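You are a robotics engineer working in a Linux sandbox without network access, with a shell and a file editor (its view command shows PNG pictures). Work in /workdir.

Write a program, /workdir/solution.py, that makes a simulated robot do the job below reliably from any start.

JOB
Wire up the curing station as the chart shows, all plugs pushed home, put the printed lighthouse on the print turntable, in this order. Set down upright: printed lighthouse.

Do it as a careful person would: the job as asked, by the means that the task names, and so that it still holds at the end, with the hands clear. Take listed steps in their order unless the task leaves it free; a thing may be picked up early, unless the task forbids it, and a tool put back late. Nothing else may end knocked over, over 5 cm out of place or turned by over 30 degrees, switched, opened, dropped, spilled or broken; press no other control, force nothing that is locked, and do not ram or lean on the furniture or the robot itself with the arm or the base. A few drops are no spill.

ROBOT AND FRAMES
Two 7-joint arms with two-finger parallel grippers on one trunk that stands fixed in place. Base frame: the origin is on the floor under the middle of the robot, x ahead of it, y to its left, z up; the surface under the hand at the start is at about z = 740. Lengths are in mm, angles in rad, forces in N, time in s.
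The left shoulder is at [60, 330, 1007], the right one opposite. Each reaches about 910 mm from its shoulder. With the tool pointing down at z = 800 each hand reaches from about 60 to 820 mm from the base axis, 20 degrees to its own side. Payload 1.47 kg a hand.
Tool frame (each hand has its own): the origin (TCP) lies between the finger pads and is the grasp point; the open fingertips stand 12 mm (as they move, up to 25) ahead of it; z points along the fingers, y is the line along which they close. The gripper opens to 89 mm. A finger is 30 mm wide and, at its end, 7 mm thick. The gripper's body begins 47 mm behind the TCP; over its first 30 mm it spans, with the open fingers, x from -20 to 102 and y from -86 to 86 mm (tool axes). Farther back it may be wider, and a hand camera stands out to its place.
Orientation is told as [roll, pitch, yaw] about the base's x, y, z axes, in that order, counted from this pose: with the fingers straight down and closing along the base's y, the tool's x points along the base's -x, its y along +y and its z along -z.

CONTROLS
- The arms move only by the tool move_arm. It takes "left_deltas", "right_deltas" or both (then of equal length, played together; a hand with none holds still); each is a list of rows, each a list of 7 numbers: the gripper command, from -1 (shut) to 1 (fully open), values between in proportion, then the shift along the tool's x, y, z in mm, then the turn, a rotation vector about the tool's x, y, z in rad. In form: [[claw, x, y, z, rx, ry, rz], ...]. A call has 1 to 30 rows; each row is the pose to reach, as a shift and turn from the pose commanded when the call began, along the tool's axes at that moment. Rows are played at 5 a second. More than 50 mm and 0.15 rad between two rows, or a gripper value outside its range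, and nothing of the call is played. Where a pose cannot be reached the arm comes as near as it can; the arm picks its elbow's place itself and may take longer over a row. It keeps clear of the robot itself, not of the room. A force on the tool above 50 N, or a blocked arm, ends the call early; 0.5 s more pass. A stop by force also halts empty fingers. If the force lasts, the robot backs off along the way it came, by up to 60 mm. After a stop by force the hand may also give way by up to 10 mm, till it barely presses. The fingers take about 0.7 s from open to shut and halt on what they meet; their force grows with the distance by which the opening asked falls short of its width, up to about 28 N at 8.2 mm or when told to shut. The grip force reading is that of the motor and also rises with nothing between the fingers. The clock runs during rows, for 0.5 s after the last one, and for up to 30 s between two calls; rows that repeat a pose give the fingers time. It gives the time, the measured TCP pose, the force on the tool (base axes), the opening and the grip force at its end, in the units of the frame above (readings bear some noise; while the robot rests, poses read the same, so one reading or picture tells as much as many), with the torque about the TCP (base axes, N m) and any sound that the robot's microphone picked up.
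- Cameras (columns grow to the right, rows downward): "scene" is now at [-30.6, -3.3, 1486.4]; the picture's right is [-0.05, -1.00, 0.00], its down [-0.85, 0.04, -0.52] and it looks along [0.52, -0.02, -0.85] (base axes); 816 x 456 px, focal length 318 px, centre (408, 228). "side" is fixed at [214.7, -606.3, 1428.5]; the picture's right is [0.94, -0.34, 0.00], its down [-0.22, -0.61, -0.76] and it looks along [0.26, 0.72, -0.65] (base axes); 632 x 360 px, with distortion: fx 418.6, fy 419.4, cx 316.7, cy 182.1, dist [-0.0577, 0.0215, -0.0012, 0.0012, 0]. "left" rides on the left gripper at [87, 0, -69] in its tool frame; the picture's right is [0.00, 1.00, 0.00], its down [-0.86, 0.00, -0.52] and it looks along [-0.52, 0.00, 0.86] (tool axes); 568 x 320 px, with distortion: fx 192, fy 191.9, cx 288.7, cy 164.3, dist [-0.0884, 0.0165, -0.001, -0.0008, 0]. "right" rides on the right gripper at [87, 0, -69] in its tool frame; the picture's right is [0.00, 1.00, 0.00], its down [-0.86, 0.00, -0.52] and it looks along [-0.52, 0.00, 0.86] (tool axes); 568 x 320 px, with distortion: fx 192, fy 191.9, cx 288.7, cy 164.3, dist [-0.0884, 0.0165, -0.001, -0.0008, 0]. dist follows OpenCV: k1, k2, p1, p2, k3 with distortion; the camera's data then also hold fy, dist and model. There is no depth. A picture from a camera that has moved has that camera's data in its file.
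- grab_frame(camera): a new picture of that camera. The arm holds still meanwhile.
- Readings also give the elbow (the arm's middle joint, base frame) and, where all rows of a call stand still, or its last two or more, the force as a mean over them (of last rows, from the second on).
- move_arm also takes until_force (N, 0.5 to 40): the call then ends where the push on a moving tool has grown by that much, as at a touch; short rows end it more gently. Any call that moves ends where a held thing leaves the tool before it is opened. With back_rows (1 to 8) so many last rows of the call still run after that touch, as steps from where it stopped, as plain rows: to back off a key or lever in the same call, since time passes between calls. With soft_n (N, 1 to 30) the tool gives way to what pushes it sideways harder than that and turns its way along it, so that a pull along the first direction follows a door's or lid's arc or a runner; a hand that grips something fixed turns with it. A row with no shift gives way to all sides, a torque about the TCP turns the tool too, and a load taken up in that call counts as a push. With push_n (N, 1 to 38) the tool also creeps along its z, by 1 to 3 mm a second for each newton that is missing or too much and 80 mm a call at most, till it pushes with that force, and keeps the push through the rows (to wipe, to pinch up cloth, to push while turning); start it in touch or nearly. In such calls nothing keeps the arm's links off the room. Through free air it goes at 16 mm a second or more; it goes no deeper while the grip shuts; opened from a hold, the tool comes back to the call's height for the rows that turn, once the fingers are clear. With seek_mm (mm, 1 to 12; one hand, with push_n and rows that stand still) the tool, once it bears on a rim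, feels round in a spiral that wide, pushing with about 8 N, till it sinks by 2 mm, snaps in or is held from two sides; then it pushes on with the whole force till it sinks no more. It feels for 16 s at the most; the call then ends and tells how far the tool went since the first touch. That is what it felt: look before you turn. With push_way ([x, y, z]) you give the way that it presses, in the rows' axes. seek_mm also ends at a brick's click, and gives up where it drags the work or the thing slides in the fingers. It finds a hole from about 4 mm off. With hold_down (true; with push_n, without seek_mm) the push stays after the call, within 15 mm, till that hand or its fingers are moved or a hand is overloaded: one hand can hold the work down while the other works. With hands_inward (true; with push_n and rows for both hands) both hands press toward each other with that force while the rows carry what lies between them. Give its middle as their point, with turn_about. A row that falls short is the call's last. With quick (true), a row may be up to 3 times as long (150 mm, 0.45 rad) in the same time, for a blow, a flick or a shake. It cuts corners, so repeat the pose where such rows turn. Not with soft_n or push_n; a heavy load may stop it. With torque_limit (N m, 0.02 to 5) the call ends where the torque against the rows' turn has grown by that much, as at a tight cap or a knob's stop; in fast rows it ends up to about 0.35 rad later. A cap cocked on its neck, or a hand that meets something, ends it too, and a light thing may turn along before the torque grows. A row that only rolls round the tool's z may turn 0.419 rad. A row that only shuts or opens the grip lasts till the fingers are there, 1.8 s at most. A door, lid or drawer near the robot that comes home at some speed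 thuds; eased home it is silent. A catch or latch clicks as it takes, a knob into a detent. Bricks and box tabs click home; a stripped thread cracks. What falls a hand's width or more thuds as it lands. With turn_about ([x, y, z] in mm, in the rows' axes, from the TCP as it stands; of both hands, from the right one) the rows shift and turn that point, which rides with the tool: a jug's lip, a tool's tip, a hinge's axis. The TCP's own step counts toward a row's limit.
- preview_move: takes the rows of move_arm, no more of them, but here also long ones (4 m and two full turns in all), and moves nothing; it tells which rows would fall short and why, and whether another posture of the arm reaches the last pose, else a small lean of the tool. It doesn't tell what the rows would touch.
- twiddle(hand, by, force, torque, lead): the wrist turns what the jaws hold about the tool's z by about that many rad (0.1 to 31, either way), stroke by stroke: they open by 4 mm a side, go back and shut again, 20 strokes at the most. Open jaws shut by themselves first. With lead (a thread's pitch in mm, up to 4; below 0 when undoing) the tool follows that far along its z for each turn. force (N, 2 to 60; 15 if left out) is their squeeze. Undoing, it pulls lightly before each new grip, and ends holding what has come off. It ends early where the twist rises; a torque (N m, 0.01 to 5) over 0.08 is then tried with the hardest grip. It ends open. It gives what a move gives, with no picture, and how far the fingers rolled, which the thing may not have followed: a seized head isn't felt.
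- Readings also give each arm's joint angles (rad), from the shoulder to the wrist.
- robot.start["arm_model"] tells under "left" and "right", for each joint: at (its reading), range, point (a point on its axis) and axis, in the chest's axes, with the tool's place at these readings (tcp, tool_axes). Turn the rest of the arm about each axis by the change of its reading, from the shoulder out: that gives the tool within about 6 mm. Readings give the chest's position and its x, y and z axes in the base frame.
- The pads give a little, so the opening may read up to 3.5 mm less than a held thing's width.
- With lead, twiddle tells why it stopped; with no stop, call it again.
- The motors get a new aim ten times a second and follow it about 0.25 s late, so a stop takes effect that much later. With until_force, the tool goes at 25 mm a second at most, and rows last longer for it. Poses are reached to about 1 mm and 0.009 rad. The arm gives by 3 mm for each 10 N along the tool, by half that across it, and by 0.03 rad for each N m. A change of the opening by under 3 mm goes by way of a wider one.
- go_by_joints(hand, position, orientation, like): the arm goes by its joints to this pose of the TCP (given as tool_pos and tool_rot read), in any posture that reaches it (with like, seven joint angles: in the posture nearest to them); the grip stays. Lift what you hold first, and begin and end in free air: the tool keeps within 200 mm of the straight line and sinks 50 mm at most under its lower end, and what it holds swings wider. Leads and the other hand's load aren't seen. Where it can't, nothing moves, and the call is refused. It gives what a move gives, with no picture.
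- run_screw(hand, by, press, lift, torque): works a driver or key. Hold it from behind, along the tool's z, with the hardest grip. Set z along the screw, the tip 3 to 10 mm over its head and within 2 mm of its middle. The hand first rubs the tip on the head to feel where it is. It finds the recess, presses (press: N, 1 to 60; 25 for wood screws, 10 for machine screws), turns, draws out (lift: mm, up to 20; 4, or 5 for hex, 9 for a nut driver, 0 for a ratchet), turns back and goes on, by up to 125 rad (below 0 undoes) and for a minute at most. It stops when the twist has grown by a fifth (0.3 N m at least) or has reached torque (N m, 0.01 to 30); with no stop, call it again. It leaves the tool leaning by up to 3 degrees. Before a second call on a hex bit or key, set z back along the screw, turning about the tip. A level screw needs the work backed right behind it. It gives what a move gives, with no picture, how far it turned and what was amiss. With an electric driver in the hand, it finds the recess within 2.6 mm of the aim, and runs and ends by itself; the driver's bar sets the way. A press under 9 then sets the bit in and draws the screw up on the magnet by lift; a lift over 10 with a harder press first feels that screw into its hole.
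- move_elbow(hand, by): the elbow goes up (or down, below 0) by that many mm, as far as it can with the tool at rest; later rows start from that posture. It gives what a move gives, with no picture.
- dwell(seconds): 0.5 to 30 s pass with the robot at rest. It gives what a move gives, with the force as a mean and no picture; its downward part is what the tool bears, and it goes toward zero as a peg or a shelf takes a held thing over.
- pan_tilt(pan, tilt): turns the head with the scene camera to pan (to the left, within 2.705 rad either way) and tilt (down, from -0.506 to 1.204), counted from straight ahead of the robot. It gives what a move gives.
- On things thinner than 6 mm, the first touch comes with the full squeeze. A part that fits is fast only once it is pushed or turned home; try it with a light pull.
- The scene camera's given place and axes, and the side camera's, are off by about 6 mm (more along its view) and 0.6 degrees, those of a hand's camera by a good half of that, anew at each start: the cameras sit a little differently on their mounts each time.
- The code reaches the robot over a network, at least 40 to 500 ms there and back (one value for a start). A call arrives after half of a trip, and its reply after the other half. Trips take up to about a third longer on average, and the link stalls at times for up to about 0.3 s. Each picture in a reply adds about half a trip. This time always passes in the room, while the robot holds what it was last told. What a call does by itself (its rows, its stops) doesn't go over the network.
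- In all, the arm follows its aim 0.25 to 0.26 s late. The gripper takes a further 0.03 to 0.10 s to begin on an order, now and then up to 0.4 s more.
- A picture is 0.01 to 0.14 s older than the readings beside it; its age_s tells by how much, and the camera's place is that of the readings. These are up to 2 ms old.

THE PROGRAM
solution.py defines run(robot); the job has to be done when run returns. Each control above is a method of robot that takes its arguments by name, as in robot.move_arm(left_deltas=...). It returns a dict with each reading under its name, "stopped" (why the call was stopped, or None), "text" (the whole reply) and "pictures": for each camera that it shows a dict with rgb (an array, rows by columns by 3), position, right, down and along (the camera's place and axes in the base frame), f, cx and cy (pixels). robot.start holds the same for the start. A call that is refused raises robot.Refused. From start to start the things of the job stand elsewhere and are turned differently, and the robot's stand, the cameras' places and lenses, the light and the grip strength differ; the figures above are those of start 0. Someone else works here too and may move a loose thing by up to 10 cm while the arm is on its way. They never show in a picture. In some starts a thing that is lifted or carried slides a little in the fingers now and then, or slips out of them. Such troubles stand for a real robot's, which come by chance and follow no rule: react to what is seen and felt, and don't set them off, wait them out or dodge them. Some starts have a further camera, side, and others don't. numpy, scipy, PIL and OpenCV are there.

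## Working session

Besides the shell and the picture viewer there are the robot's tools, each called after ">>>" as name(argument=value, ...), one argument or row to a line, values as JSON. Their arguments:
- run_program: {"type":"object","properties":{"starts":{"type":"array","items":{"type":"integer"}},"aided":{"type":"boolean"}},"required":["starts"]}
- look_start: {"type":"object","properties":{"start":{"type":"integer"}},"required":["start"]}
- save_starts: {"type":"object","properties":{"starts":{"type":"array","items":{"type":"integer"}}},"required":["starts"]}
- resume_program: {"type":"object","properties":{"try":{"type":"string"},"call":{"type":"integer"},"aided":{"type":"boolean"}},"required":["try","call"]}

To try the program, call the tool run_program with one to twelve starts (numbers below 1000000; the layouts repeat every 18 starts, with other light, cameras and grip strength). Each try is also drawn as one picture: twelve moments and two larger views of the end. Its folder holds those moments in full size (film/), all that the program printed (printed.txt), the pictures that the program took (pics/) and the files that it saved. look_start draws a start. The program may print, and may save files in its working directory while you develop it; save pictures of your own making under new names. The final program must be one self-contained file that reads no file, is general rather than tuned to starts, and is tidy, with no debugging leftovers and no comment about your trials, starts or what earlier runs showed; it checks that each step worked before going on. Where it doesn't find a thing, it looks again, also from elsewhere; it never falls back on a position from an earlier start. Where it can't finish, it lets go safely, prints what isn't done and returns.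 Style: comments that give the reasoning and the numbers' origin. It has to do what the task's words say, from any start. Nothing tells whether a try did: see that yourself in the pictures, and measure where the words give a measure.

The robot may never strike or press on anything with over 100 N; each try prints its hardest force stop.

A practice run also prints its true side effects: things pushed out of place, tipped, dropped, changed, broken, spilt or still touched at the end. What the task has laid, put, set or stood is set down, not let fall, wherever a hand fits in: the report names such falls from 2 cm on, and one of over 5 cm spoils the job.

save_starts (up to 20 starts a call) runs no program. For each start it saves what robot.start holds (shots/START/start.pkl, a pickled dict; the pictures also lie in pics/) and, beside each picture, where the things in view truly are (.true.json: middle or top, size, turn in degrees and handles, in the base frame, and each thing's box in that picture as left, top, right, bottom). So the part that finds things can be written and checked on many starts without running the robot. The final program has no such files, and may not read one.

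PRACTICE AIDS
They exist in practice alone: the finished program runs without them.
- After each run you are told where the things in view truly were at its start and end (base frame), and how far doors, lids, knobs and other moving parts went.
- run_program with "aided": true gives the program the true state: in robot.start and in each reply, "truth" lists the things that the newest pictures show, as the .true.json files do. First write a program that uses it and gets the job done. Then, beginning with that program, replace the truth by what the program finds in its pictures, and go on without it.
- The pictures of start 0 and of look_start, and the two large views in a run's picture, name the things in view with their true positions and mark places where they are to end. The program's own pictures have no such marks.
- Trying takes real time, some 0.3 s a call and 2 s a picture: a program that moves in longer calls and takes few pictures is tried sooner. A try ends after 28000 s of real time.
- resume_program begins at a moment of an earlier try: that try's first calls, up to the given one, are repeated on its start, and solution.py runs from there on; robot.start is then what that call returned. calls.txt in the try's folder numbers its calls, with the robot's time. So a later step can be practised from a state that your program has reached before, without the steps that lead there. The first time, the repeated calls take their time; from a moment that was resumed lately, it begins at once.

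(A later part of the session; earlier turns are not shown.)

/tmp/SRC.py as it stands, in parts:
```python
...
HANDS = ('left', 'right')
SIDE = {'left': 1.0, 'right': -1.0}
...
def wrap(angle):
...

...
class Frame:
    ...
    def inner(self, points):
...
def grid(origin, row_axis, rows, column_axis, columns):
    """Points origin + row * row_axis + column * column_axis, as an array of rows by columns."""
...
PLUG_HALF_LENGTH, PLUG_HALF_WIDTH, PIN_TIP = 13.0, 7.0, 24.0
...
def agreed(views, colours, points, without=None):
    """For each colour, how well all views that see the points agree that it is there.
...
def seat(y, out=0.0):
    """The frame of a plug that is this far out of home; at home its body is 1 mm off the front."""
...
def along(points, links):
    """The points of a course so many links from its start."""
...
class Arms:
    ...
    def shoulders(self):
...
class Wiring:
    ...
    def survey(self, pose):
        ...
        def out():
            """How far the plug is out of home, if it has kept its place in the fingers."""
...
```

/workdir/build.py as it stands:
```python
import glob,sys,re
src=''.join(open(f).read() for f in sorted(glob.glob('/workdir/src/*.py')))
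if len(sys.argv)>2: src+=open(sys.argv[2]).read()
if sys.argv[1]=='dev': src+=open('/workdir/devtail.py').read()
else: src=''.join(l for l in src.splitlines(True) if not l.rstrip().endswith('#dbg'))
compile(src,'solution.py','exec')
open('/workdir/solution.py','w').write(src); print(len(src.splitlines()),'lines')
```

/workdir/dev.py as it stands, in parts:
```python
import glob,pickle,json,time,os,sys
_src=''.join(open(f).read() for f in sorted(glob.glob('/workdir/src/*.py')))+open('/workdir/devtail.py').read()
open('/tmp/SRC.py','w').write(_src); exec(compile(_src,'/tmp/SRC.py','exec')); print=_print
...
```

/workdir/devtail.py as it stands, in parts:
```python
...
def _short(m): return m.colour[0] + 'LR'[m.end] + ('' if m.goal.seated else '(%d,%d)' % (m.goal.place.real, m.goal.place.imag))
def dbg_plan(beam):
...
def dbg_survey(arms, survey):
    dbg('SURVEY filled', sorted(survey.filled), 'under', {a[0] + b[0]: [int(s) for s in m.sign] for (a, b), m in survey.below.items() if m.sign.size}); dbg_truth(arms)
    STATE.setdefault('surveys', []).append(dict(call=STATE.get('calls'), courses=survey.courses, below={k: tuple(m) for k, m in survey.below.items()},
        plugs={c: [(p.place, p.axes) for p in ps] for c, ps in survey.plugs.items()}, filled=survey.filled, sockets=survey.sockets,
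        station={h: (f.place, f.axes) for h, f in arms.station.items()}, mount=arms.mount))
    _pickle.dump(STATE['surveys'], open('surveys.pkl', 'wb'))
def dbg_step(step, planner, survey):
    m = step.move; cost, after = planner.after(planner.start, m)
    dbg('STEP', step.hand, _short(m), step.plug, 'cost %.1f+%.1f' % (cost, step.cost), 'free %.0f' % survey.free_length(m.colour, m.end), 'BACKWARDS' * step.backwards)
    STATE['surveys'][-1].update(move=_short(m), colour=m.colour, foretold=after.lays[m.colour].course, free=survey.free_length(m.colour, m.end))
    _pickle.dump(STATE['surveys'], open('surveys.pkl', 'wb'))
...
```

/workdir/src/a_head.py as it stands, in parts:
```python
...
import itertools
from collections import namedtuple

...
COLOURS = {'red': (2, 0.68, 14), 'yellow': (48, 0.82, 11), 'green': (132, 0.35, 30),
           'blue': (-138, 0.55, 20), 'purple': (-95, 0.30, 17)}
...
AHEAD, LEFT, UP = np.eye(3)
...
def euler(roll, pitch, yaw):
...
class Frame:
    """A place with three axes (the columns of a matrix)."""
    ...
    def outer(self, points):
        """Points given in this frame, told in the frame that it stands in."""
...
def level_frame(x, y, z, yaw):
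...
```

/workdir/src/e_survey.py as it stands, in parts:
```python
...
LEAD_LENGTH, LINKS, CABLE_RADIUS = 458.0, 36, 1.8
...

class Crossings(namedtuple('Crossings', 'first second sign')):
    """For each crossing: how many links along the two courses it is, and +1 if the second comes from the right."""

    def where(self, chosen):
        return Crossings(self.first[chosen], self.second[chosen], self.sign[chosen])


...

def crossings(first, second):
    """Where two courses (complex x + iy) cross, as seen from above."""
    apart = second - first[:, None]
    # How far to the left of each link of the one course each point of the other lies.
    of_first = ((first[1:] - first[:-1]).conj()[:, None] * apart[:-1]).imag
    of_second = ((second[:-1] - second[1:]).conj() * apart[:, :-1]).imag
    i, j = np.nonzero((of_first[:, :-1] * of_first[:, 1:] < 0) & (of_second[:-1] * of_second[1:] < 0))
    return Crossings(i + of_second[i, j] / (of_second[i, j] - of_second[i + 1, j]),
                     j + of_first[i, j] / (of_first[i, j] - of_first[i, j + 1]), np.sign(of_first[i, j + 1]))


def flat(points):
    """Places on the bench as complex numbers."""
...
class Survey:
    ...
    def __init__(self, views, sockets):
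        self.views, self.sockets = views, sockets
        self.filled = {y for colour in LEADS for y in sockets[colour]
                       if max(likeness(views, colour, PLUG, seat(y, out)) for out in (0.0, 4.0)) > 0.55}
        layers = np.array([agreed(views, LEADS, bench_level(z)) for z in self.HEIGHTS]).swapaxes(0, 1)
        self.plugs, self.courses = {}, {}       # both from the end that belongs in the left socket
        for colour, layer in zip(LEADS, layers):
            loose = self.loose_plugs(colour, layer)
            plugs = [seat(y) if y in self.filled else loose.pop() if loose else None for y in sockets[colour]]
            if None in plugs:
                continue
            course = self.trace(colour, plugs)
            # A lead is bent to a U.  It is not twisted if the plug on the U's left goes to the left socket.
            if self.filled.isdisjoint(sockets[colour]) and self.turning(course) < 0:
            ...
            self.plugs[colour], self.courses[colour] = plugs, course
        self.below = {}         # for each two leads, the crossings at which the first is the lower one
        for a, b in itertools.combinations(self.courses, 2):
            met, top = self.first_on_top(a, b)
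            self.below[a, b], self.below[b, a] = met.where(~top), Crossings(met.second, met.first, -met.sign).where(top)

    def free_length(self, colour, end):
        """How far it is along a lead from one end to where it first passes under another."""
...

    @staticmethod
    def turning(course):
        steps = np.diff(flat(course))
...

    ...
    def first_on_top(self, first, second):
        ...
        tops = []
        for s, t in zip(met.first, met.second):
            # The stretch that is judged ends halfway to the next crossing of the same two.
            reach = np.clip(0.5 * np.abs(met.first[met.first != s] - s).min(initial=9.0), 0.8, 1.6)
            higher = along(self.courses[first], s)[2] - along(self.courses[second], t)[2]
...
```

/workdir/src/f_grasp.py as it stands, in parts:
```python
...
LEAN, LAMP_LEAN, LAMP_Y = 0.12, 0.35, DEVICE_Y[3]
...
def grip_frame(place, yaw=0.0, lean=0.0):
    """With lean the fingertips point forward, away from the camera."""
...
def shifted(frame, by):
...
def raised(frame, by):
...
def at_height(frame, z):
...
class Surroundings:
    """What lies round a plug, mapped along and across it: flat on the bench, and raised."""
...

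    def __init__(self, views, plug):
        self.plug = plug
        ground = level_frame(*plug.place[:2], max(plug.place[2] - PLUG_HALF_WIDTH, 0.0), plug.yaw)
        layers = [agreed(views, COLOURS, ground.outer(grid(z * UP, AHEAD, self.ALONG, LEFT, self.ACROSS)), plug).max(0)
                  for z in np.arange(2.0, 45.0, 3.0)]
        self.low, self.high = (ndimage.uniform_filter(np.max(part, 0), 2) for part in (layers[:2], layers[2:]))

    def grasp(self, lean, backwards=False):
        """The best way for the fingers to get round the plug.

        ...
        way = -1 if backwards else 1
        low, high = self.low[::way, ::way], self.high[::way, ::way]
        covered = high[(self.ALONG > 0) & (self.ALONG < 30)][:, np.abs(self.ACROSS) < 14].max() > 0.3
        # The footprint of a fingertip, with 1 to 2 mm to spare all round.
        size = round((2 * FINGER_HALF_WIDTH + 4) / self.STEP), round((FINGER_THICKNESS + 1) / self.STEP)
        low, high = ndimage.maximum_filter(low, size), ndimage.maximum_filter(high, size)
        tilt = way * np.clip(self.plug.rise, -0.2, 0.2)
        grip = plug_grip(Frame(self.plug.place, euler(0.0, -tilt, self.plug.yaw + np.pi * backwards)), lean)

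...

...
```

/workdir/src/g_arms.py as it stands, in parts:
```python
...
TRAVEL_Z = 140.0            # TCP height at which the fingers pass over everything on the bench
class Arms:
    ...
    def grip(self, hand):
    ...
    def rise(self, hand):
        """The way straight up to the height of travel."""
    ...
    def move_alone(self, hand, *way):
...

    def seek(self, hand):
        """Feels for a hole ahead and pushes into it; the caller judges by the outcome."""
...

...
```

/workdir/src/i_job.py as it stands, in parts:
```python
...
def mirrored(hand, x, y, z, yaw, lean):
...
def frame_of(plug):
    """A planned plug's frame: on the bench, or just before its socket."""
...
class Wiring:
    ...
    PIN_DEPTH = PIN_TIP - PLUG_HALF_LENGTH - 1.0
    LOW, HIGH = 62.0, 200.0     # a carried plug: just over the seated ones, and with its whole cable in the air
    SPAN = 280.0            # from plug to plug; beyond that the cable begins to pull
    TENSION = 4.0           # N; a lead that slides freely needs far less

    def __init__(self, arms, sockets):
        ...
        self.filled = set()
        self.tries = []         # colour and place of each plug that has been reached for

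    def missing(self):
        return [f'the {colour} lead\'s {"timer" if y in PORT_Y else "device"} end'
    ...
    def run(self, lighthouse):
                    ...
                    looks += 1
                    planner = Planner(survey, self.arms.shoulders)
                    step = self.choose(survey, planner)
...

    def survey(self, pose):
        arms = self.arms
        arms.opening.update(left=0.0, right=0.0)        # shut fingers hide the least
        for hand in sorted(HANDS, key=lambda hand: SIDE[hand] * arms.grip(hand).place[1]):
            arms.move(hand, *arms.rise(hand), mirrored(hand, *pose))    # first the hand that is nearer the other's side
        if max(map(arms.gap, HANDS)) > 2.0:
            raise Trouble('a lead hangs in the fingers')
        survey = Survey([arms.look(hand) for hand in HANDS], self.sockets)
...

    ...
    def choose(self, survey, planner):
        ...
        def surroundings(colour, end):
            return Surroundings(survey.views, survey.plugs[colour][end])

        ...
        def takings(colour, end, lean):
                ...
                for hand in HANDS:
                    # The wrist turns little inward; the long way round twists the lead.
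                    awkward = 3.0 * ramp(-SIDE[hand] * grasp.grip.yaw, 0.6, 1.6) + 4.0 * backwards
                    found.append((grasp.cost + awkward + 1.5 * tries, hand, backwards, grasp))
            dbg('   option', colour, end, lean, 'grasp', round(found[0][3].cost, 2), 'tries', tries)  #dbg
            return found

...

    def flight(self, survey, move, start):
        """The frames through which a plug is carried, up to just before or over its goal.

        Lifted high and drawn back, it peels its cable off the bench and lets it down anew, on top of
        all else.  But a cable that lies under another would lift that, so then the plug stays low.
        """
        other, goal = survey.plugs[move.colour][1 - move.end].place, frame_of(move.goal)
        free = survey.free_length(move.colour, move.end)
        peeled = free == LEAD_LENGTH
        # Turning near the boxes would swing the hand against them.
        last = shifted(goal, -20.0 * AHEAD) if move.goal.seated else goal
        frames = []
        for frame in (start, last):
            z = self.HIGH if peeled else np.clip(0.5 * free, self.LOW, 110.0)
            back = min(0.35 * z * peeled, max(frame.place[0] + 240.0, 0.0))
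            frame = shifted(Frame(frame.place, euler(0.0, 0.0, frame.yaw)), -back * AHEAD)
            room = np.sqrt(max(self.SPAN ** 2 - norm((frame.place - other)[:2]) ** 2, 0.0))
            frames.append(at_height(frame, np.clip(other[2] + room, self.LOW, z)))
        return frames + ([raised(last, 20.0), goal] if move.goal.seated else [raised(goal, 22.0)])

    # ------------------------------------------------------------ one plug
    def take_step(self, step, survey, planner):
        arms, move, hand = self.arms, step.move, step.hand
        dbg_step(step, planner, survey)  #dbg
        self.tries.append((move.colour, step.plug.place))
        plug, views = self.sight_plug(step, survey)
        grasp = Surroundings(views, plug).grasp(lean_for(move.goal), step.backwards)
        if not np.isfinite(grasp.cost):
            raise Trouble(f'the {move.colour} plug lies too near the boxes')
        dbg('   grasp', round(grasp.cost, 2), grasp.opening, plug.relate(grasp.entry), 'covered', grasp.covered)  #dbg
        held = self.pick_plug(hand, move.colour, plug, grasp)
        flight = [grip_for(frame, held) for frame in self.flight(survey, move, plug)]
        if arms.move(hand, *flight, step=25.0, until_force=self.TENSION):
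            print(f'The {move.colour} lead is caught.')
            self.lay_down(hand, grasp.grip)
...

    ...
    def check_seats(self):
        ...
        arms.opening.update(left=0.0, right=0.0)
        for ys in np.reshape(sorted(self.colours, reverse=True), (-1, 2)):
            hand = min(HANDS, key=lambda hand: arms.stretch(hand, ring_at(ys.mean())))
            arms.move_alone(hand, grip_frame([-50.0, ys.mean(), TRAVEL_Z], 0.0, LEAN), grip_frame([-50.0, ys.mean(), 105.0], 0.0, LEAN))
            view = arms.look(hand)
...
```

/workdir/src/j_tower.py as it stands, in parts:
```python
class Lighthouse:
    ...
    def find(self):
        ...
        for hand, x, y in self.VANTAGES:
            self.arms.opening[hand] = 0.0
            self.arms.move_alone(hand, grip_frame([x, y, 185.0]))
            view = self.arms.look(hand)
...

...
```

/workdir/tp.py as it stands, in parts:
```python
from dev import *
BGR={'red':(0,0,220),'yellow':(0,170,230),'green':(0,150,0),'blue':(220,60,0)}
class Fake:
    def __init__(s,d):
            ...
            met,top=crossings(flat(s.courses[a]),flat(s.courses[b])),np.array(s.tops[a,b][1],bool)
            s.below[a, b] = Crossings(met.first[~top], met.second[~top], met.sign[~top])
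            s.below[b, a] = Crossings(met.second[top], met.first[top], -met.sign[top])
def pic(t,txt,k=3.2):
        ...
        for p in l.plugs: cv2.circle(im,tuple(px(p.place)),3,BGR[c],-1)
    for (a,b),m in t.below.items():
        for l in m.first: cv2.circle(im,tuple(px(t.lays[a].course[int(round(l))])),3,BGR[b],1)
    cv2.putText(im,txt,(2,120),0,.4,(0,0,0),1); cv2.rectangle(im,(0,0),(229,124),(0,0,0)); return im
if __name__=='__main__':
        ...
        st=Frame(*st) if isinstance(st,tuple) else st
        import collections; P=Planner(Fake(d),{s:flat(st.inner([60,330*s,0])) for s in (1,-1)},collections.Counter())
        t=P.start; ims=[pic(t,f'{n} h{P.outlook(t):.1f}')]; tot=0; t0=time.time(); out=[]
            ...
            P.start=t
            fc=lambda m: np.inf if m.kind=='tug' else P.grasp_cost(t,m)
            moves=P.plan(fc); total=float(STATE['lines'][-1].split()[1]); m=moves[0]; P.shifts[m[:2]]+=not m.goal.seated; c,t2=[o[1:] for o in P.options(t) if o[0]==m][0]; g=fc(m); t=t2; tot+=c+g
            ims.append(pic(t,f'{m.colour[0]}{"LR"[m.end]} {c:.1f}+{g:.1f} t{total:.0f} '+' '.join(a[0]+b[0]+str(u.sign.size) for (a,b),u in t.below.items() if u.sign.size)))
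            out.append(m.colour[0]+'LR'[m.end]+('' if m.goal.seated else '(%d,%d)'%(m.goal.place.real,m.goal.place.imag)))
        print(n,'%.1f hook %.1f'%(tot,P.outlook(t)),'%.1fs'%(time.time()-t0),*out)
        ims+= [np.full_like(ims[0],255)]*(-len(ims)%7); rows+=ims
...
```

View /workdir/v/s.png

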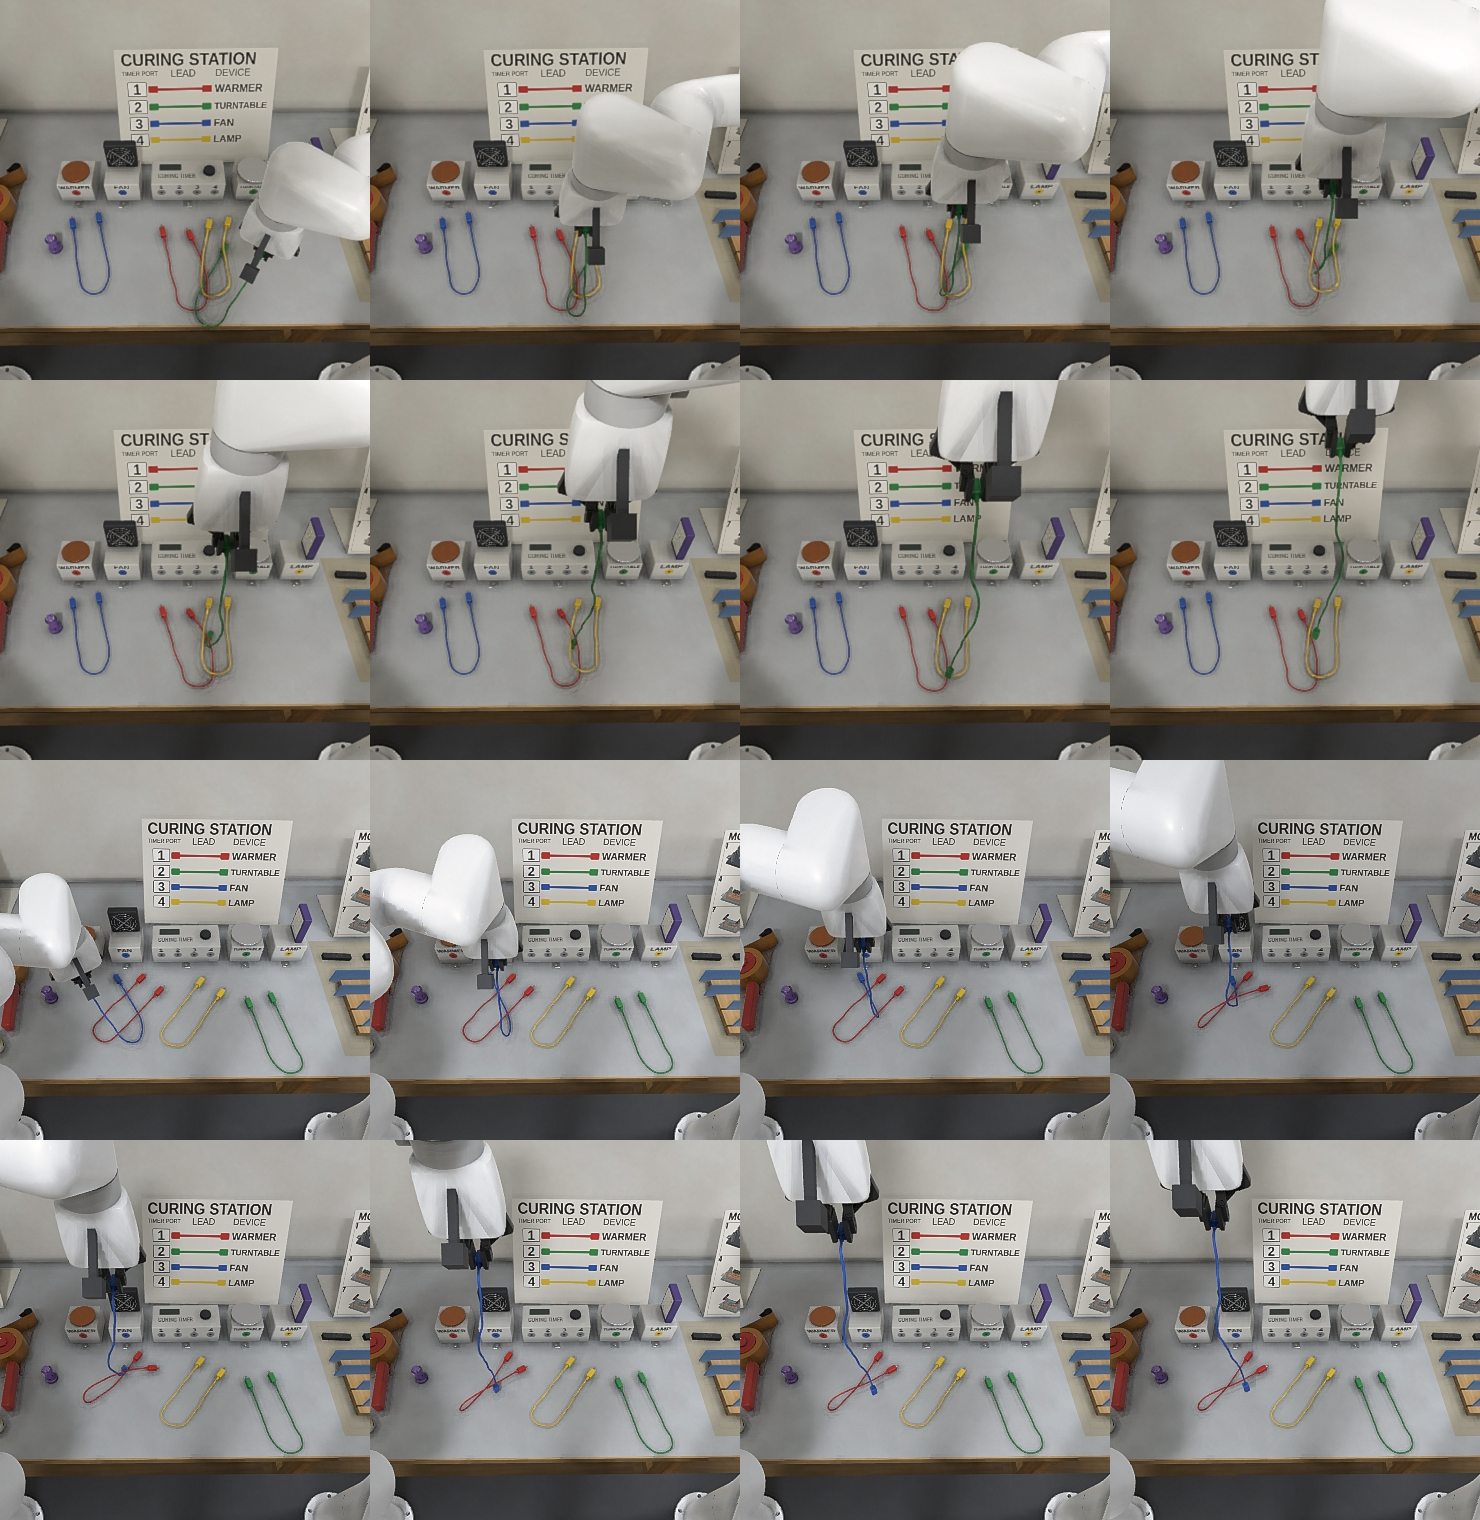

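```bash
cd /workdir && cat > src/h_plan.py <<'E'
# ---------------------------------------------------------------- planning the order of moves
# A plug that is merely carried hooks its lead into any that lies on top of it, so such a lead is
# lifted right off the bench, which draws its other plug out.  Finished leads hang over the places
# where the others lie, so some plugs are first laid farther back.  Costs are counted in moves.
Plug = namedtuple('Plug', 'place yaw seated')       # the place is complex, as seen from above
# End 0 belongs in the left socket.  A lifted lead's other plug is let down at the landing, else that is None.
Move = namedtuple('Move', 'colour end goal landing')
Tangle = namedtuple('Tangle', 'lays covers')        # covers[a, b]: how often lead a passes under lead b

# The cable as an elastic rod, fitted to measured courses.  At rest it has two straight legs and turns
# by half a circle over its middle 9 links; two joints at each end lie within the plug.
REST_TURN = np.pi * np.clip((np.arange(LINKS) - 13) / 9, 0, 1)
JOINTS = np.diff(np.eye(LINKS), axis=0)
STIFFNESS = JOINTS.T @ np.diag([50.0] * 2 + [1.0] * (LINKS - 5) + [50.0] * 2) @ JOINTS + np.diag([1e3] + [0] * (LINKS - 1))
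FRICTION = 5e-4             # on a loose plug's three points, as against a joint's stiffness
LINKS_BEFORE = np.tri(LINKS + 1, LINKS, -1)
GIRTH = np.array([PLUG_HALF_WIDTH] * 3 + [CABLE_RADIUS] * (LINKS - 5) + [PLUG_HALF_WIDTH] * 3)


def ramp(value, low, high):
    """0 at low and 1 at high, in proportion between them."""
    return min(max((value - low) / (high - low), 0.0), 1.0)


def crowding(course, place, part=slice(None)):
    """What a lead near a plug adds to the cost of taking it: the fingers need 20 mm, and courses are foretold to 20."""
    return 6.0 * ramp((np.abs(course - place) - GIRTH)[part].min(), 52.0, 8.0) ** 2


def strain(end, place, other):
    """The cost of two plugs of one lead lying crossed, or so far apart that one drags the other."""
    return 3.0 * ramp((1 - 2 * end) * (place - other).imag, 55.0, -60.0) + 10.0 * ramp(abs(place - other), 260.0, 400.0) ** 1.5


def inward(hand, yaw):
    """The cost of a turn of the wrist: it turns little inward, and the long way round twists the lead."""
    return 3.0 * ramp(-SIDE[hand] * yaw, 0.6, 1.6)


def splayed(end, place, other):
    """A plug on the bench, turned outward as its cable wants it."""
    return Plug(place, (1 - 2 * end) * 0.6 * ramp(abs((place - other).imag), 65.0, 250.0), False)


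class Lay:
    """One lead, as seen or as foretold."""

    def __init__(self, plugs, course):
        self.plugs, self.course = plugs, course
        self.loose = [end for end in (0, 1) if not plugs[end].seated]
        # A plug is also hard to take beside its own cable, or askew just before the boxes.
        self.awkward = [crowding(course, plug.place, part) + 3.0 * ramp(plug.place.real + 30.0 * abs(plug.yaw), -45.0, -15.0)
                        for plug, part in zip(plugs, (slice(9, None), slice(-9)))]


@functools.lru_cache(20000)
def foretold(end, goal, other):
    """How a lead lies once one plug is at its goal: it bends as little as the hold on the other plug allows."""
    way, nose = 1 - 2 * end, goal.place + PLUG_HALF_LENGTH * np.exp(1j * goal.yaw)
    anchors = other.place + PLUG_HALF_LENGTH * np.exp(1j * other.yaw) * np.arange(-1, 2)
    rest = headings = goal.yaw + np.pi + way * REST_TURN
    for _ in range(7):
        links = LEAD_LENGTH / LINKS * np.exp(1j * headings)
        slip, levers = nose + LINKS_BEFORE[-3:] @ links - anchors, LINKS_BEFORE[-3:] * 1j * links
        pulls = levers.conj().T * (1.0 if other.seated else FRICTION) / np.hypot(np.abs(slip), 14.0)
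        step = np.linalg.solve(STIFFNESS + (pulls @ levers).real, STIFFNESS @ (rest - headings) - (pulls @ slip).real)
        headings = headings + step * min(1.0, 0.7 / (np.abs(step).max() + 1e-9))
    course = nose + LINKS_BEFORE @ (LEAD_LENGTH / LINKS * np.exp(1j * headings))
    return Lay((goal, other if other.seated else Plug(course[-2], wrap(headings[-1]), False))[::way], course[::way])


@functools.lru_cache(200000)
def meeting(lay, other):
    """How often two leads cross, and how the other crowds each plug of the first."""
    return len(crossings(lay.course, other.course)), *(crowding(other.course, plug.place) for plug in lay.plugs)


class Planner:
    """Finds moves that hook no leads together and leave no plug buried, by looking a few moves ahead."""
    DEPTH, WIDTH = 3, 8
    LIFT = 0.8              # a lifted lead lands less exactly than a carried plug
    SNAG = 0.8              # for each lead that it may take along on its way out
    HOOK = 5.0              # for each lead that a carried plug's cable passes under
    SPOTS = [complex(x, y) for x in (-75, -120, -165, -210, -240) for y in range(-300, 301, 30)]

    def __init__(self, survey, shoulders, shifts):
        self.shoulders, self.shifts = shoulders, shifts
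        lays, self.goals = {}, {}
        for colour, course in survey.courses.items():
            sockets = survey.sockets[colour]
            lays[colour] = Lay(tuple(Plug(flat(plug.place), plug.yaw, y in survey.filled)
                                     for plug, y in zip(survey.plugs[colour], sockets)), flat(course))
            self.goals[colour] = foretold(0, *(Plug(flat(seat(y).place), 0.0, True) for y in sockets))
        self.start = Tangle(lays, {pair: len(links) for pair, links in survey.below.items()})
        self.handling = functools.lru_cache(None)(self.handling)

    # ------------------------------------------------------------ what a tangle will cost
    def handling(self, plug, goal):
        """The cost of a move for the better arm; each reaches about 725 mm from its shoulder."""
        return 1.0 + min(3.0 * ramp(max(abs(plug.place - at), abs(goal.place - at)), 700.0, 800.0) + inward(hand, plug.yaw)
                         for hand, at in self.shoulders.items())

    def finishing(self, tangle, colour, done):
        """What it will cost to plug in one lead after those that are done."""
        lay, goal = tangle.lays[colour], self.goals[colour]
        others = [(name, self.goals[name] if name in done else other) for name, other in tangle.lays.items() if name != colour]
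        covers = sum(meeting(lay, other)[0] if name in done else tangle.covers[colour, name] for name, other in others)
        costs = [self.handling(lay.plugs[end], goal.plugs[end]) + lay.awkward[end]
                 + sum(meeting(lay, other)[1 + end] for _, other in others) for end in lay.loose]
        carried = sum(costs) + self.HOOK * covers
        if len(costs) == 1:
            return carried
        carried += min(strain(end, goal.plugs[end].place, lay.plugs[1 - end].place) for end in lay.loose)
        return min(carried, min(costs) + 1.5 + self.LIFT + self.SNAG * covers)

    def outlook(self, tangle):
        """The cost of the rest, if the leads are plugged in one after the other in the best order."""
        unfinished = frozenset(colour for colour, lay in tangle.lays.items() if lay.loose)

        @functools.lru_cache(None)
        def rest(done):
            return min((self.finishing(tangle, colour, done) + rest(done | {colour}) for colour in unfinished - done), default=0.0)

        return rest(frozenset())

    # ------------------------------------------------------------ the moves
    def moves(self, lay, colour, end):
        socket, other = self.goals[colour].plugs[end], lay.plugs[1 - end].place
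        yield Move(colour, end, socket, None)
        for spot in self.SPOTS:
            if strain(end, spot, other) < 0.8 and abs(spot - lay.plugs[end].place) > 30.0:
                yield Move(colour, end, splayed(end, spot, other), None)
            if len(lay.loose) == 2 and spot.real < -100.0:      # a dangling plug is kept well off the boxes
                if strain(end, socket.place, spot) < 0.8:
                    yield Move(colour, end, socket, splayed(1 - end, spot, socket.place))
                beside = spot + 100j * (1 - 2 * end)
                yield Move(colour, end, splayed(end, beside, spot), splayed(1 - end, spot, beside))

    def after(self, tangle, move):
        """The cost of a move, but for that of the grasp, and the tangle that it leaves."""
        colour, end, goal, landing = move
        old, covers = tangle.lays[colour], dict(tangle.covers)
        partner = landing or old.plugs[1 - end]
        new = foretold(end, goal, partner)
        cost = self.handling(old.plugs[end], goal) + strain(end, goal.place, partner.place) + self.LIFT * bool(landing)
        # Things stand beside the leads' part of the bench, and what hangs over its edge cannot be seen.
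        cost += 3.0 * ramp(np.abs(new.course.imag).max(), 320.0, 360.0) + ramp(new.course.real.min(), -310.0, -600.0)
        # A lead that has been shifted about before has evidently gained less from it than was foretold.
        cost += 0.0 if goal.seated else 0.1 + 0.4 * self.shifts[colour]
        for name, other in tangle.lays.items():
            if name != colour:
                cost += 0.4 * sum(meeting(new, other)[1 + loose] for loose in new.loose)
                cost += (self.SNAG if landing else self.HOOK) * covers[colour, name]
                covers[name, colour] = meeting(new, other)[0]
                covers[colour, name] *= not landing
        return cost, Tangle({**tangle.lays, colour: new}, covers)

    @staticmethod
    def grasp_cost(tangle, move):
        lay = tangle.lays[move.colour]
        return lay.awkward[move.end] + sum(meeting(lay, other)[1 + move.end] for other in tangle.lays.values() if other is not lay)

    def spot_instead(self, move):
        """Where on the bench to lay a plug that has not gone into its socket."""
        _, tangle = self.after(self.start, move)
        outcomes = {other.goal: self.after(tangle, other) for other in self.moves(tangle.lays[move.colour], *move[:2])}
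        costs = {goal: cost + self.outlook(after) + abs(goal.place - move.goal.place) / 200
                 for goal, (cost, after) in outcomes.items() if not goal.seated}
        return min(costs, key=costs.get, default=Plug(move.goal.place - 90.0, 0.0, False))

    def plan(self, first_cost):
        """The best series of moves; first_cost tells what the grasp for a first move costs."""
        beam = [(0.0, 0.0, (), self.start)]
        for _ in range(self.DEPTH):
            best = {}
            for total, spent, moves, tangle in beam:
                options = [move for colour, lay in tangle.lays.items() for end in lay.loose for move in self.moves(lay, colour, end)]
                if not options:
                    best[moves] = (total, spent, moves, tangle)
                for move in options:
                    cost, after = self.after(tangle, move)
                    cost += spent + (self.grasp_cost(tangle, move) if moves else first_cost(move))
                    rest = self.outlook(after)
                    cost += 0.05 * rest         # the worst is not to be put off
                    # Plans that differ only in their spots or their order would crowd out all others.
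                    kind = tuple(sorted((*step[:2], step.goal.seated) for step in moves + (move,)))
                    if cost + rest < best.get(kind, (np.inf,))[0]:
                        best[kind] = (cost + rest, cost, moves + (move,), after)
            beam = sorted(best.values(), key=lambda plan: plan[0])[:self.WIDTH]
        dbg_plan(beam)  #dbg
        return beam[0][2] if beam else ()


E
python3 - <<'E'
p='/workdir/src/e_survey.py'; s=open(p).read()
a=s.index("class Crossings"); b=s.index("def crossings")
s=s[:a]+s[b:]
s=s.replace('''    """Where two courses (complex x + iy) cross, as seen from above."""''','''    """Where two courses (complex x + iy) cross as seen from above: rows of how many links along each it is."""''')
s=s.replace('''    return Crossings(i + of_second[i, j] / (of_second[i, j] - of_second[i + 1, j]),
                     j + of_first[i, j] / (of_first[i, j] - of_first[i, j + 1]), np.sign(of_first[i, j + 1]))''','''    return np.stack([i + of_second[i, j] / (of_second[i, j] - of_second[i + 1, j]),
                     j + of_first[i, j] / (of_first[i, j] - of_first[i, j + 1])], -1)''')
s=s.replace('''        self.below = {}         # for each two leads, the crossings at which the first is the lower one''','''        self.below = {}         # for each two leads, the links at which the first passes under the second''')
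s=s.replace('''met.where(~top), Crossings(met.second, met.first, -met.sign).where(top)''','''met[~top, 0], met[top, 1]''')
a=s.index("    def free_length"); b=s.index("    @staticmethod\n    def turning")
s=s[:a]+'''    def covered_at(self, colour):
        """The links at which a lead passes under others."""
        return np.concatenate([[]] + [links for (lower, _), links in self.below.items() if lower == colour])

'''+s[b:]
s=s.replace("for s, t in zip(met.first, met.second):","for s, t in met:").replace("met.first[met.first != s]","met[met[:, 0] != s, 0]")
open(p,'w').write(s)
p='/workdir/tp.py'; s=open(p).read()
a=s.index("            s.below[a, b] = Cross"); b=s.index("def pic")
s=s[:a]+"            s.below[a, b], s.below[b, a] = met[~top, 0], met[top, 1]\n"+s[b:]
a=s.index("    for (a,b),m in t.below.items():"); b=s.index("    cv2.putText")
s=s[:a]+s[b:]
s=s.replace("{s:flat(st.inner([60,330*s,0])) for s in (1,-1)}","{h:flat(st.inner([60,330*SIDE[h],0])) for h in HANDS}")
s=s.replace("np.inf if m.kind=='tug' else ","").replace("P.shifts[m[:2]]","P.shifts[m.colour]").replace("[o[1:] for o in P.options(t) if o[0]==m][0]","P.after(t,m)")
s=s.replace("str(u.sign.size) for (a,b),u in t.below.items() if u.sign.size","str(u) for (a,b),u in t.covers.items() if u and t.lays[a].loose")
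s=s.replace("""out.append(m.colour[0]+'LR'[m.end]+('' if m.goal.seated else '(%d,%d)'%(m.goal.place.real,m.goal.place.imag)))""","out.append(_short(m))").replace("from dev import *","from dev import *\nfrom dev import _short").replace("""{"LR"[m.end]} {c""","""{"LR"[m.end]}{"^"*bool(m.landing)} {c""")
open(p,'w').write(s)
p='/workdir/devtail.py'; s=open(p).read()
s=s.replace("m.goal.place.imag))\n","m.goal.place.imag)) + ('^(%d,%d)' % (m.landing.place.real, m.landing.place.imag) if m.landing else '')\n")
s=s.replace("[int(s) for s in m.sign] for (a, b), m in survey.below.items() if m.sign.size}","[int(s) for s in m] for (a, b), m in survey.below.items() if m.size}")
s=s.replace("below={k: tuple(m) for k, m in survey.below.items()}","below={k: (m,) for k, m in survey.below.items()}")
s=s.replace("'free %.0f' % survey.free_length(m.colour, m.end)","'covered', survey.covered_at(m.colour).round()").replace(", free=survey.free_length(m.colour, m.end))",", full=tuple(m[:2]) + (tuple(m.goal), m.landing and tuple(m.landing)))")
open(p,'w').write(s)
E
timeout 570 python3 tp.py 11 7 1 0
```

```text
11 14.0 hook 0.0 25.6s yR(-120,-310)^(-120,-210) rR^(-120,150) bR^(-240,90) rL bL gL gR yL yR
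7 12.7 hook 0.0 27.3s yR(-240,-130)^(-240,-30) bR^(-210,60) rR rL bL gL gR yL yR
1 16.3 hook 0.0 33.3s yR(-240,-310)^(-240,-210) bR(-240,110)^(-240,210) rL^(-120,60) rR gL gR bL bR yL^(-120,-300) yR
0 12.1 hook 0.0 24.1s bL^(-120,30) yR^(-120,-90) yL(-240,-150) bR rR^(-120,210) rL gL gR yL
```

View /workdir/v/s.png

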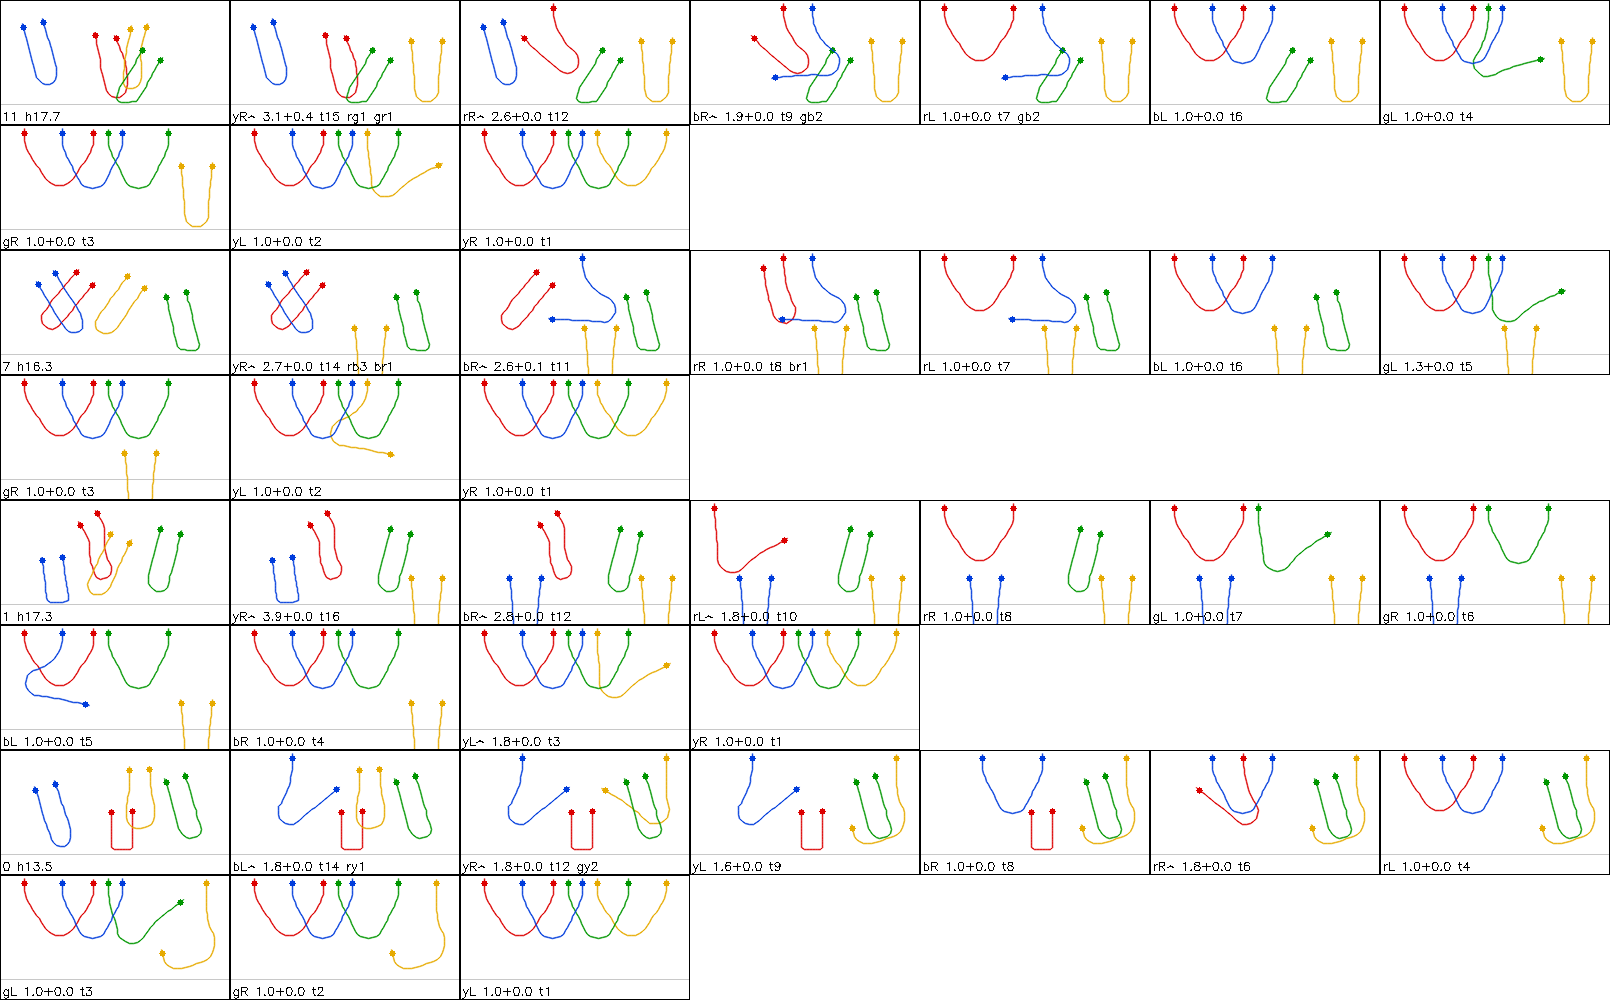

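```bash
cd /workdir && python3 - <<'E'
p='/workdir/src/i_job.py'; s=open(p).read()
s=s.replace("""    LOW, HIGH = 62.0, 200.0     # a carried plug: just over the seated ones, and with its whole cable in the air
""","""    LOW, HIGH = 62.0, 200.0     # a carried plug: just over the seated ones, and with its whole cable in the air
    TOP = 500.0             # a lifted plug: the other one then dangles over everything
""")
s=s.replace("""        self.tries = []         # colour and place of each plug that has been reached for
""","""        self.tries = []         # colour and place of each plug that has been reached for
        self.shifts = Counter()     # how often each lead has been moved without being plugged in
""")
s=s.replace("Planner(survey, self.arms.shoulders)","Planner(survey, self.arms.shoulders, self.shifts)")
s=s.replace("""        arms.opening.update(left=0.0, right=0.0)        # shut fingers hide the least
        for hand in sorted(HANDS, key=lambda hand: SIDE[hand] * arms.grip(hand).place[1]):
            arms.move(hand, *arms.rise(hand), mirrored(hand, *pose))    # first the hand that is nearer the other's side
""","""        for hand in sorted(HANDS, key=lambda hand: SIDE[hand] * arms.grip(hand).place[1]):
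            arms.shut_on_high(hand)                     # shut fingers hide the least
            arms.move(hand, mirrored(hand, *pose))      # first the hand that is nearer the other's side
""")
s=s.replace("Surroundings(survey.views, survey.plugs[colour][end])","Surroundings(survey.views, colour, survey.plugs[colour][end])")
s=s.replace("Surroundings(views, plug)","Surroundings(views, move.colour, plug)")
s=s.replace("""                    # The wrist turns little inward; the long way round twists the lead.
                    awkward = 3.0 * ramp(-SIDE[hand] * grasp.grip.yaw, 0.6, 1.6) + 4.0 * backwards
                    found.append((grasp.cost + awkward + 1.5 * tries, hand, backwards, grasp))
""","""                    found.append((grasp.cost + inward(hand, grasp.grip.yaw) + 4.0 * backwards + 1.5 * tries, hand, backwards, grasp))
""")
a=s.index("    def flight("); b=s.index("    # ------------------------------------------------------------ one plug")
s=s[:a]+'''    def flight(self, survey, move, start):
        """The frames through which a plug is carried, up to just before or over its goal.

        Raised and drawn back, it peels its cable off the bench and lets it down anew, on top of all
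        else.  But a cable that stays under another would lift that, so then the plug is kept low.
        """
        other, goal = flat(survey.plugs[move.colour][1 - move.end].place), frame_of(move.goal)
        covered = survey.covered_at(move.colour)
        peeled = bool(move.landing) or not covered.size

        def aloft(frame, other):
            z = self.HIGH if peeled else self.LOW
            back = min(0.35 * z * peeled, max(frame.place[0] + 240.0, 0.0))
            frame = level_frame(frame.place[0] - back, frame.place[1], z, frame.yaw)
            room = np.sqrt(max(self.SPAN ** 2 - abs(flat(frame.place) - other) ** 2, 0.0))
            return at_height(frame, np.clip(room, self.LOW, z))

        def dangling(place, z):
            """Nose up, for a longer reach; the cable then comes down about 40 mm behind the plug."""
            return Frame([np.clip(place.real + 40.0, -280.0, -70.0), place.imag, z], euler(0.0, -0.4 * ramp(z, 200.0, 400.0), 0.0))

        frames = [aloft(start, other)]
        if move.landing:
            # Pulled up from where it lies under others, a cable slides through without dragging them along.
            over = flat(along(survey.courses[move.colour], covered)).mean() if covered.size else other
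            # The other plug touches down and topples the way that the cable is then laid.
            course, other = foretold(move.end, move.goal, move.landing).course[::2 * move.end - 1], move.landing.place
            frames += [dangling(over, 300.0), dangling(over, self.TOP), dangling(other, self.TOP),
                       dangling(other, 425.0), dangling(course[10], 340.0), dangling(course[17], 250.0)]
        # Turning near the boxes would swing the hand against them.
        last = shifted(goal, -20.0 * AHEAD) if move.goal.seated else goal
        return frames + [aloft(last, other)] + ([raised(last, 20.0), goal] if move.goal.seated else [raised(goal, 22.0)])

'''+s[b:]
s=s.replace("""        self.tries.append((move.colour, step.plug.place))
""","""        self.tries.append((move.colour, step.plug.place))
        self.shifts[move.colour] += not move.goal.seated
""")
s=s.replace("""        arms.opening.update(left=0.0, right=0.0)
        for ys in""","""        for ys in""")
s=s.replace("""            arms.move_alone(hand, grip_frame([-50.0, ys.mean(), TRAVEL_Z], 0.0, LEAN), grip""","""            arms.shut_on_high(hand)
            arms.move_alone(hand, grip_frame([-50.0, ys.mean(), TRAVEL_Z], 0.0, LEAN), grip""")
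open(p,'w').write(s)

p='/workdir/src/a_head.py'; s=open(p).read()
s=s.replace("from collections import namedtuple","from collections import Counter, namedtuple"); open(p,'w').write(s)

p='/workdir/src/g_arms.py'; s=open(p).read()
s=s.replace("""    def seek(self, hand):""","""    def shut_on_high(self, hand):
        \"\"\"The hand rises, and shuts with its next move, when no cable is left between its fingers.\"\"\"
        if self.rise(hand):
            self.move(hand, *self.rise(hand))
        self.opening[hand] = 0.0

    def seek(self, hand):""")
open(p,'w').write(s)

p='/workdir/src/j_tower.py'; s=open(p).read()
s=s.replace("            self.arms.opening[hand] = 0.0\n","            self.arms.shut_on_high(hand)\n"); open(p,'w').write(s)

p='/workdir/src/f_grasp.py'; s=open(p).read()
s=s.replace("def __init__(self, views, plug):","def __init__(self, views, colour, plug):")
s=s.replace("""        layers = [agreed(views, COLOURS, ground.outer(grid(z * UP, AHEAD, self.ALONG, LEFT, self.ACROSS)), plug).max(0)
                  for z in np.arange(2.0, 45.0, 3.0)]
        self.low, self.high = (ndimage.uniform_filter(np.max(part, 0), 2) for part in (layers[:2], layers[2:]))
""","""        layers = np.array([agreed(views, COLOURS, ground.outer(grid(z * UP, AHEAD, self.ALONG, LEFT, self.ACROSS)), plug)
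                           for z in np.arange(2.0, 45.0, 3.0)])
        foreign = np.delete(layers[4:], list(COLOURS).index(colour), 1)     # higher than the plug itself
        self.low, self.high, self.foreign = (ndimage.uniform_filter(part.max((0, 1)), 2)
                                             for part in (layers[:2], layers[2:], foreign))
""")
s=s.replace("""        low, high = self.low[::way, ::way], self.high[::way, ::way]
""","""        low, high = self.low[::way, ::way], self.high[::way, ::way]
        # A cable that runs between the fingers would be lifted with the plug.
        between = self.foreign[::way, np.abs(self.ACROSS) < 10].max(1)
""")
s=s.replace("""        low, high = ndimage.maximum_filter(low, size), ndimage.maximum_filter(high, size)
""","""        low, high = ndimage.maximum_filter(low, size), ndimage.maximum_filter(high, size)
        high = np.maximum(high, ndimage.uniform_filter1d(between, size[0] // 2)[:, None])
""")
open(p,'w').write(s)
E
python3 build.py dev
```

```text
1749 lines
```

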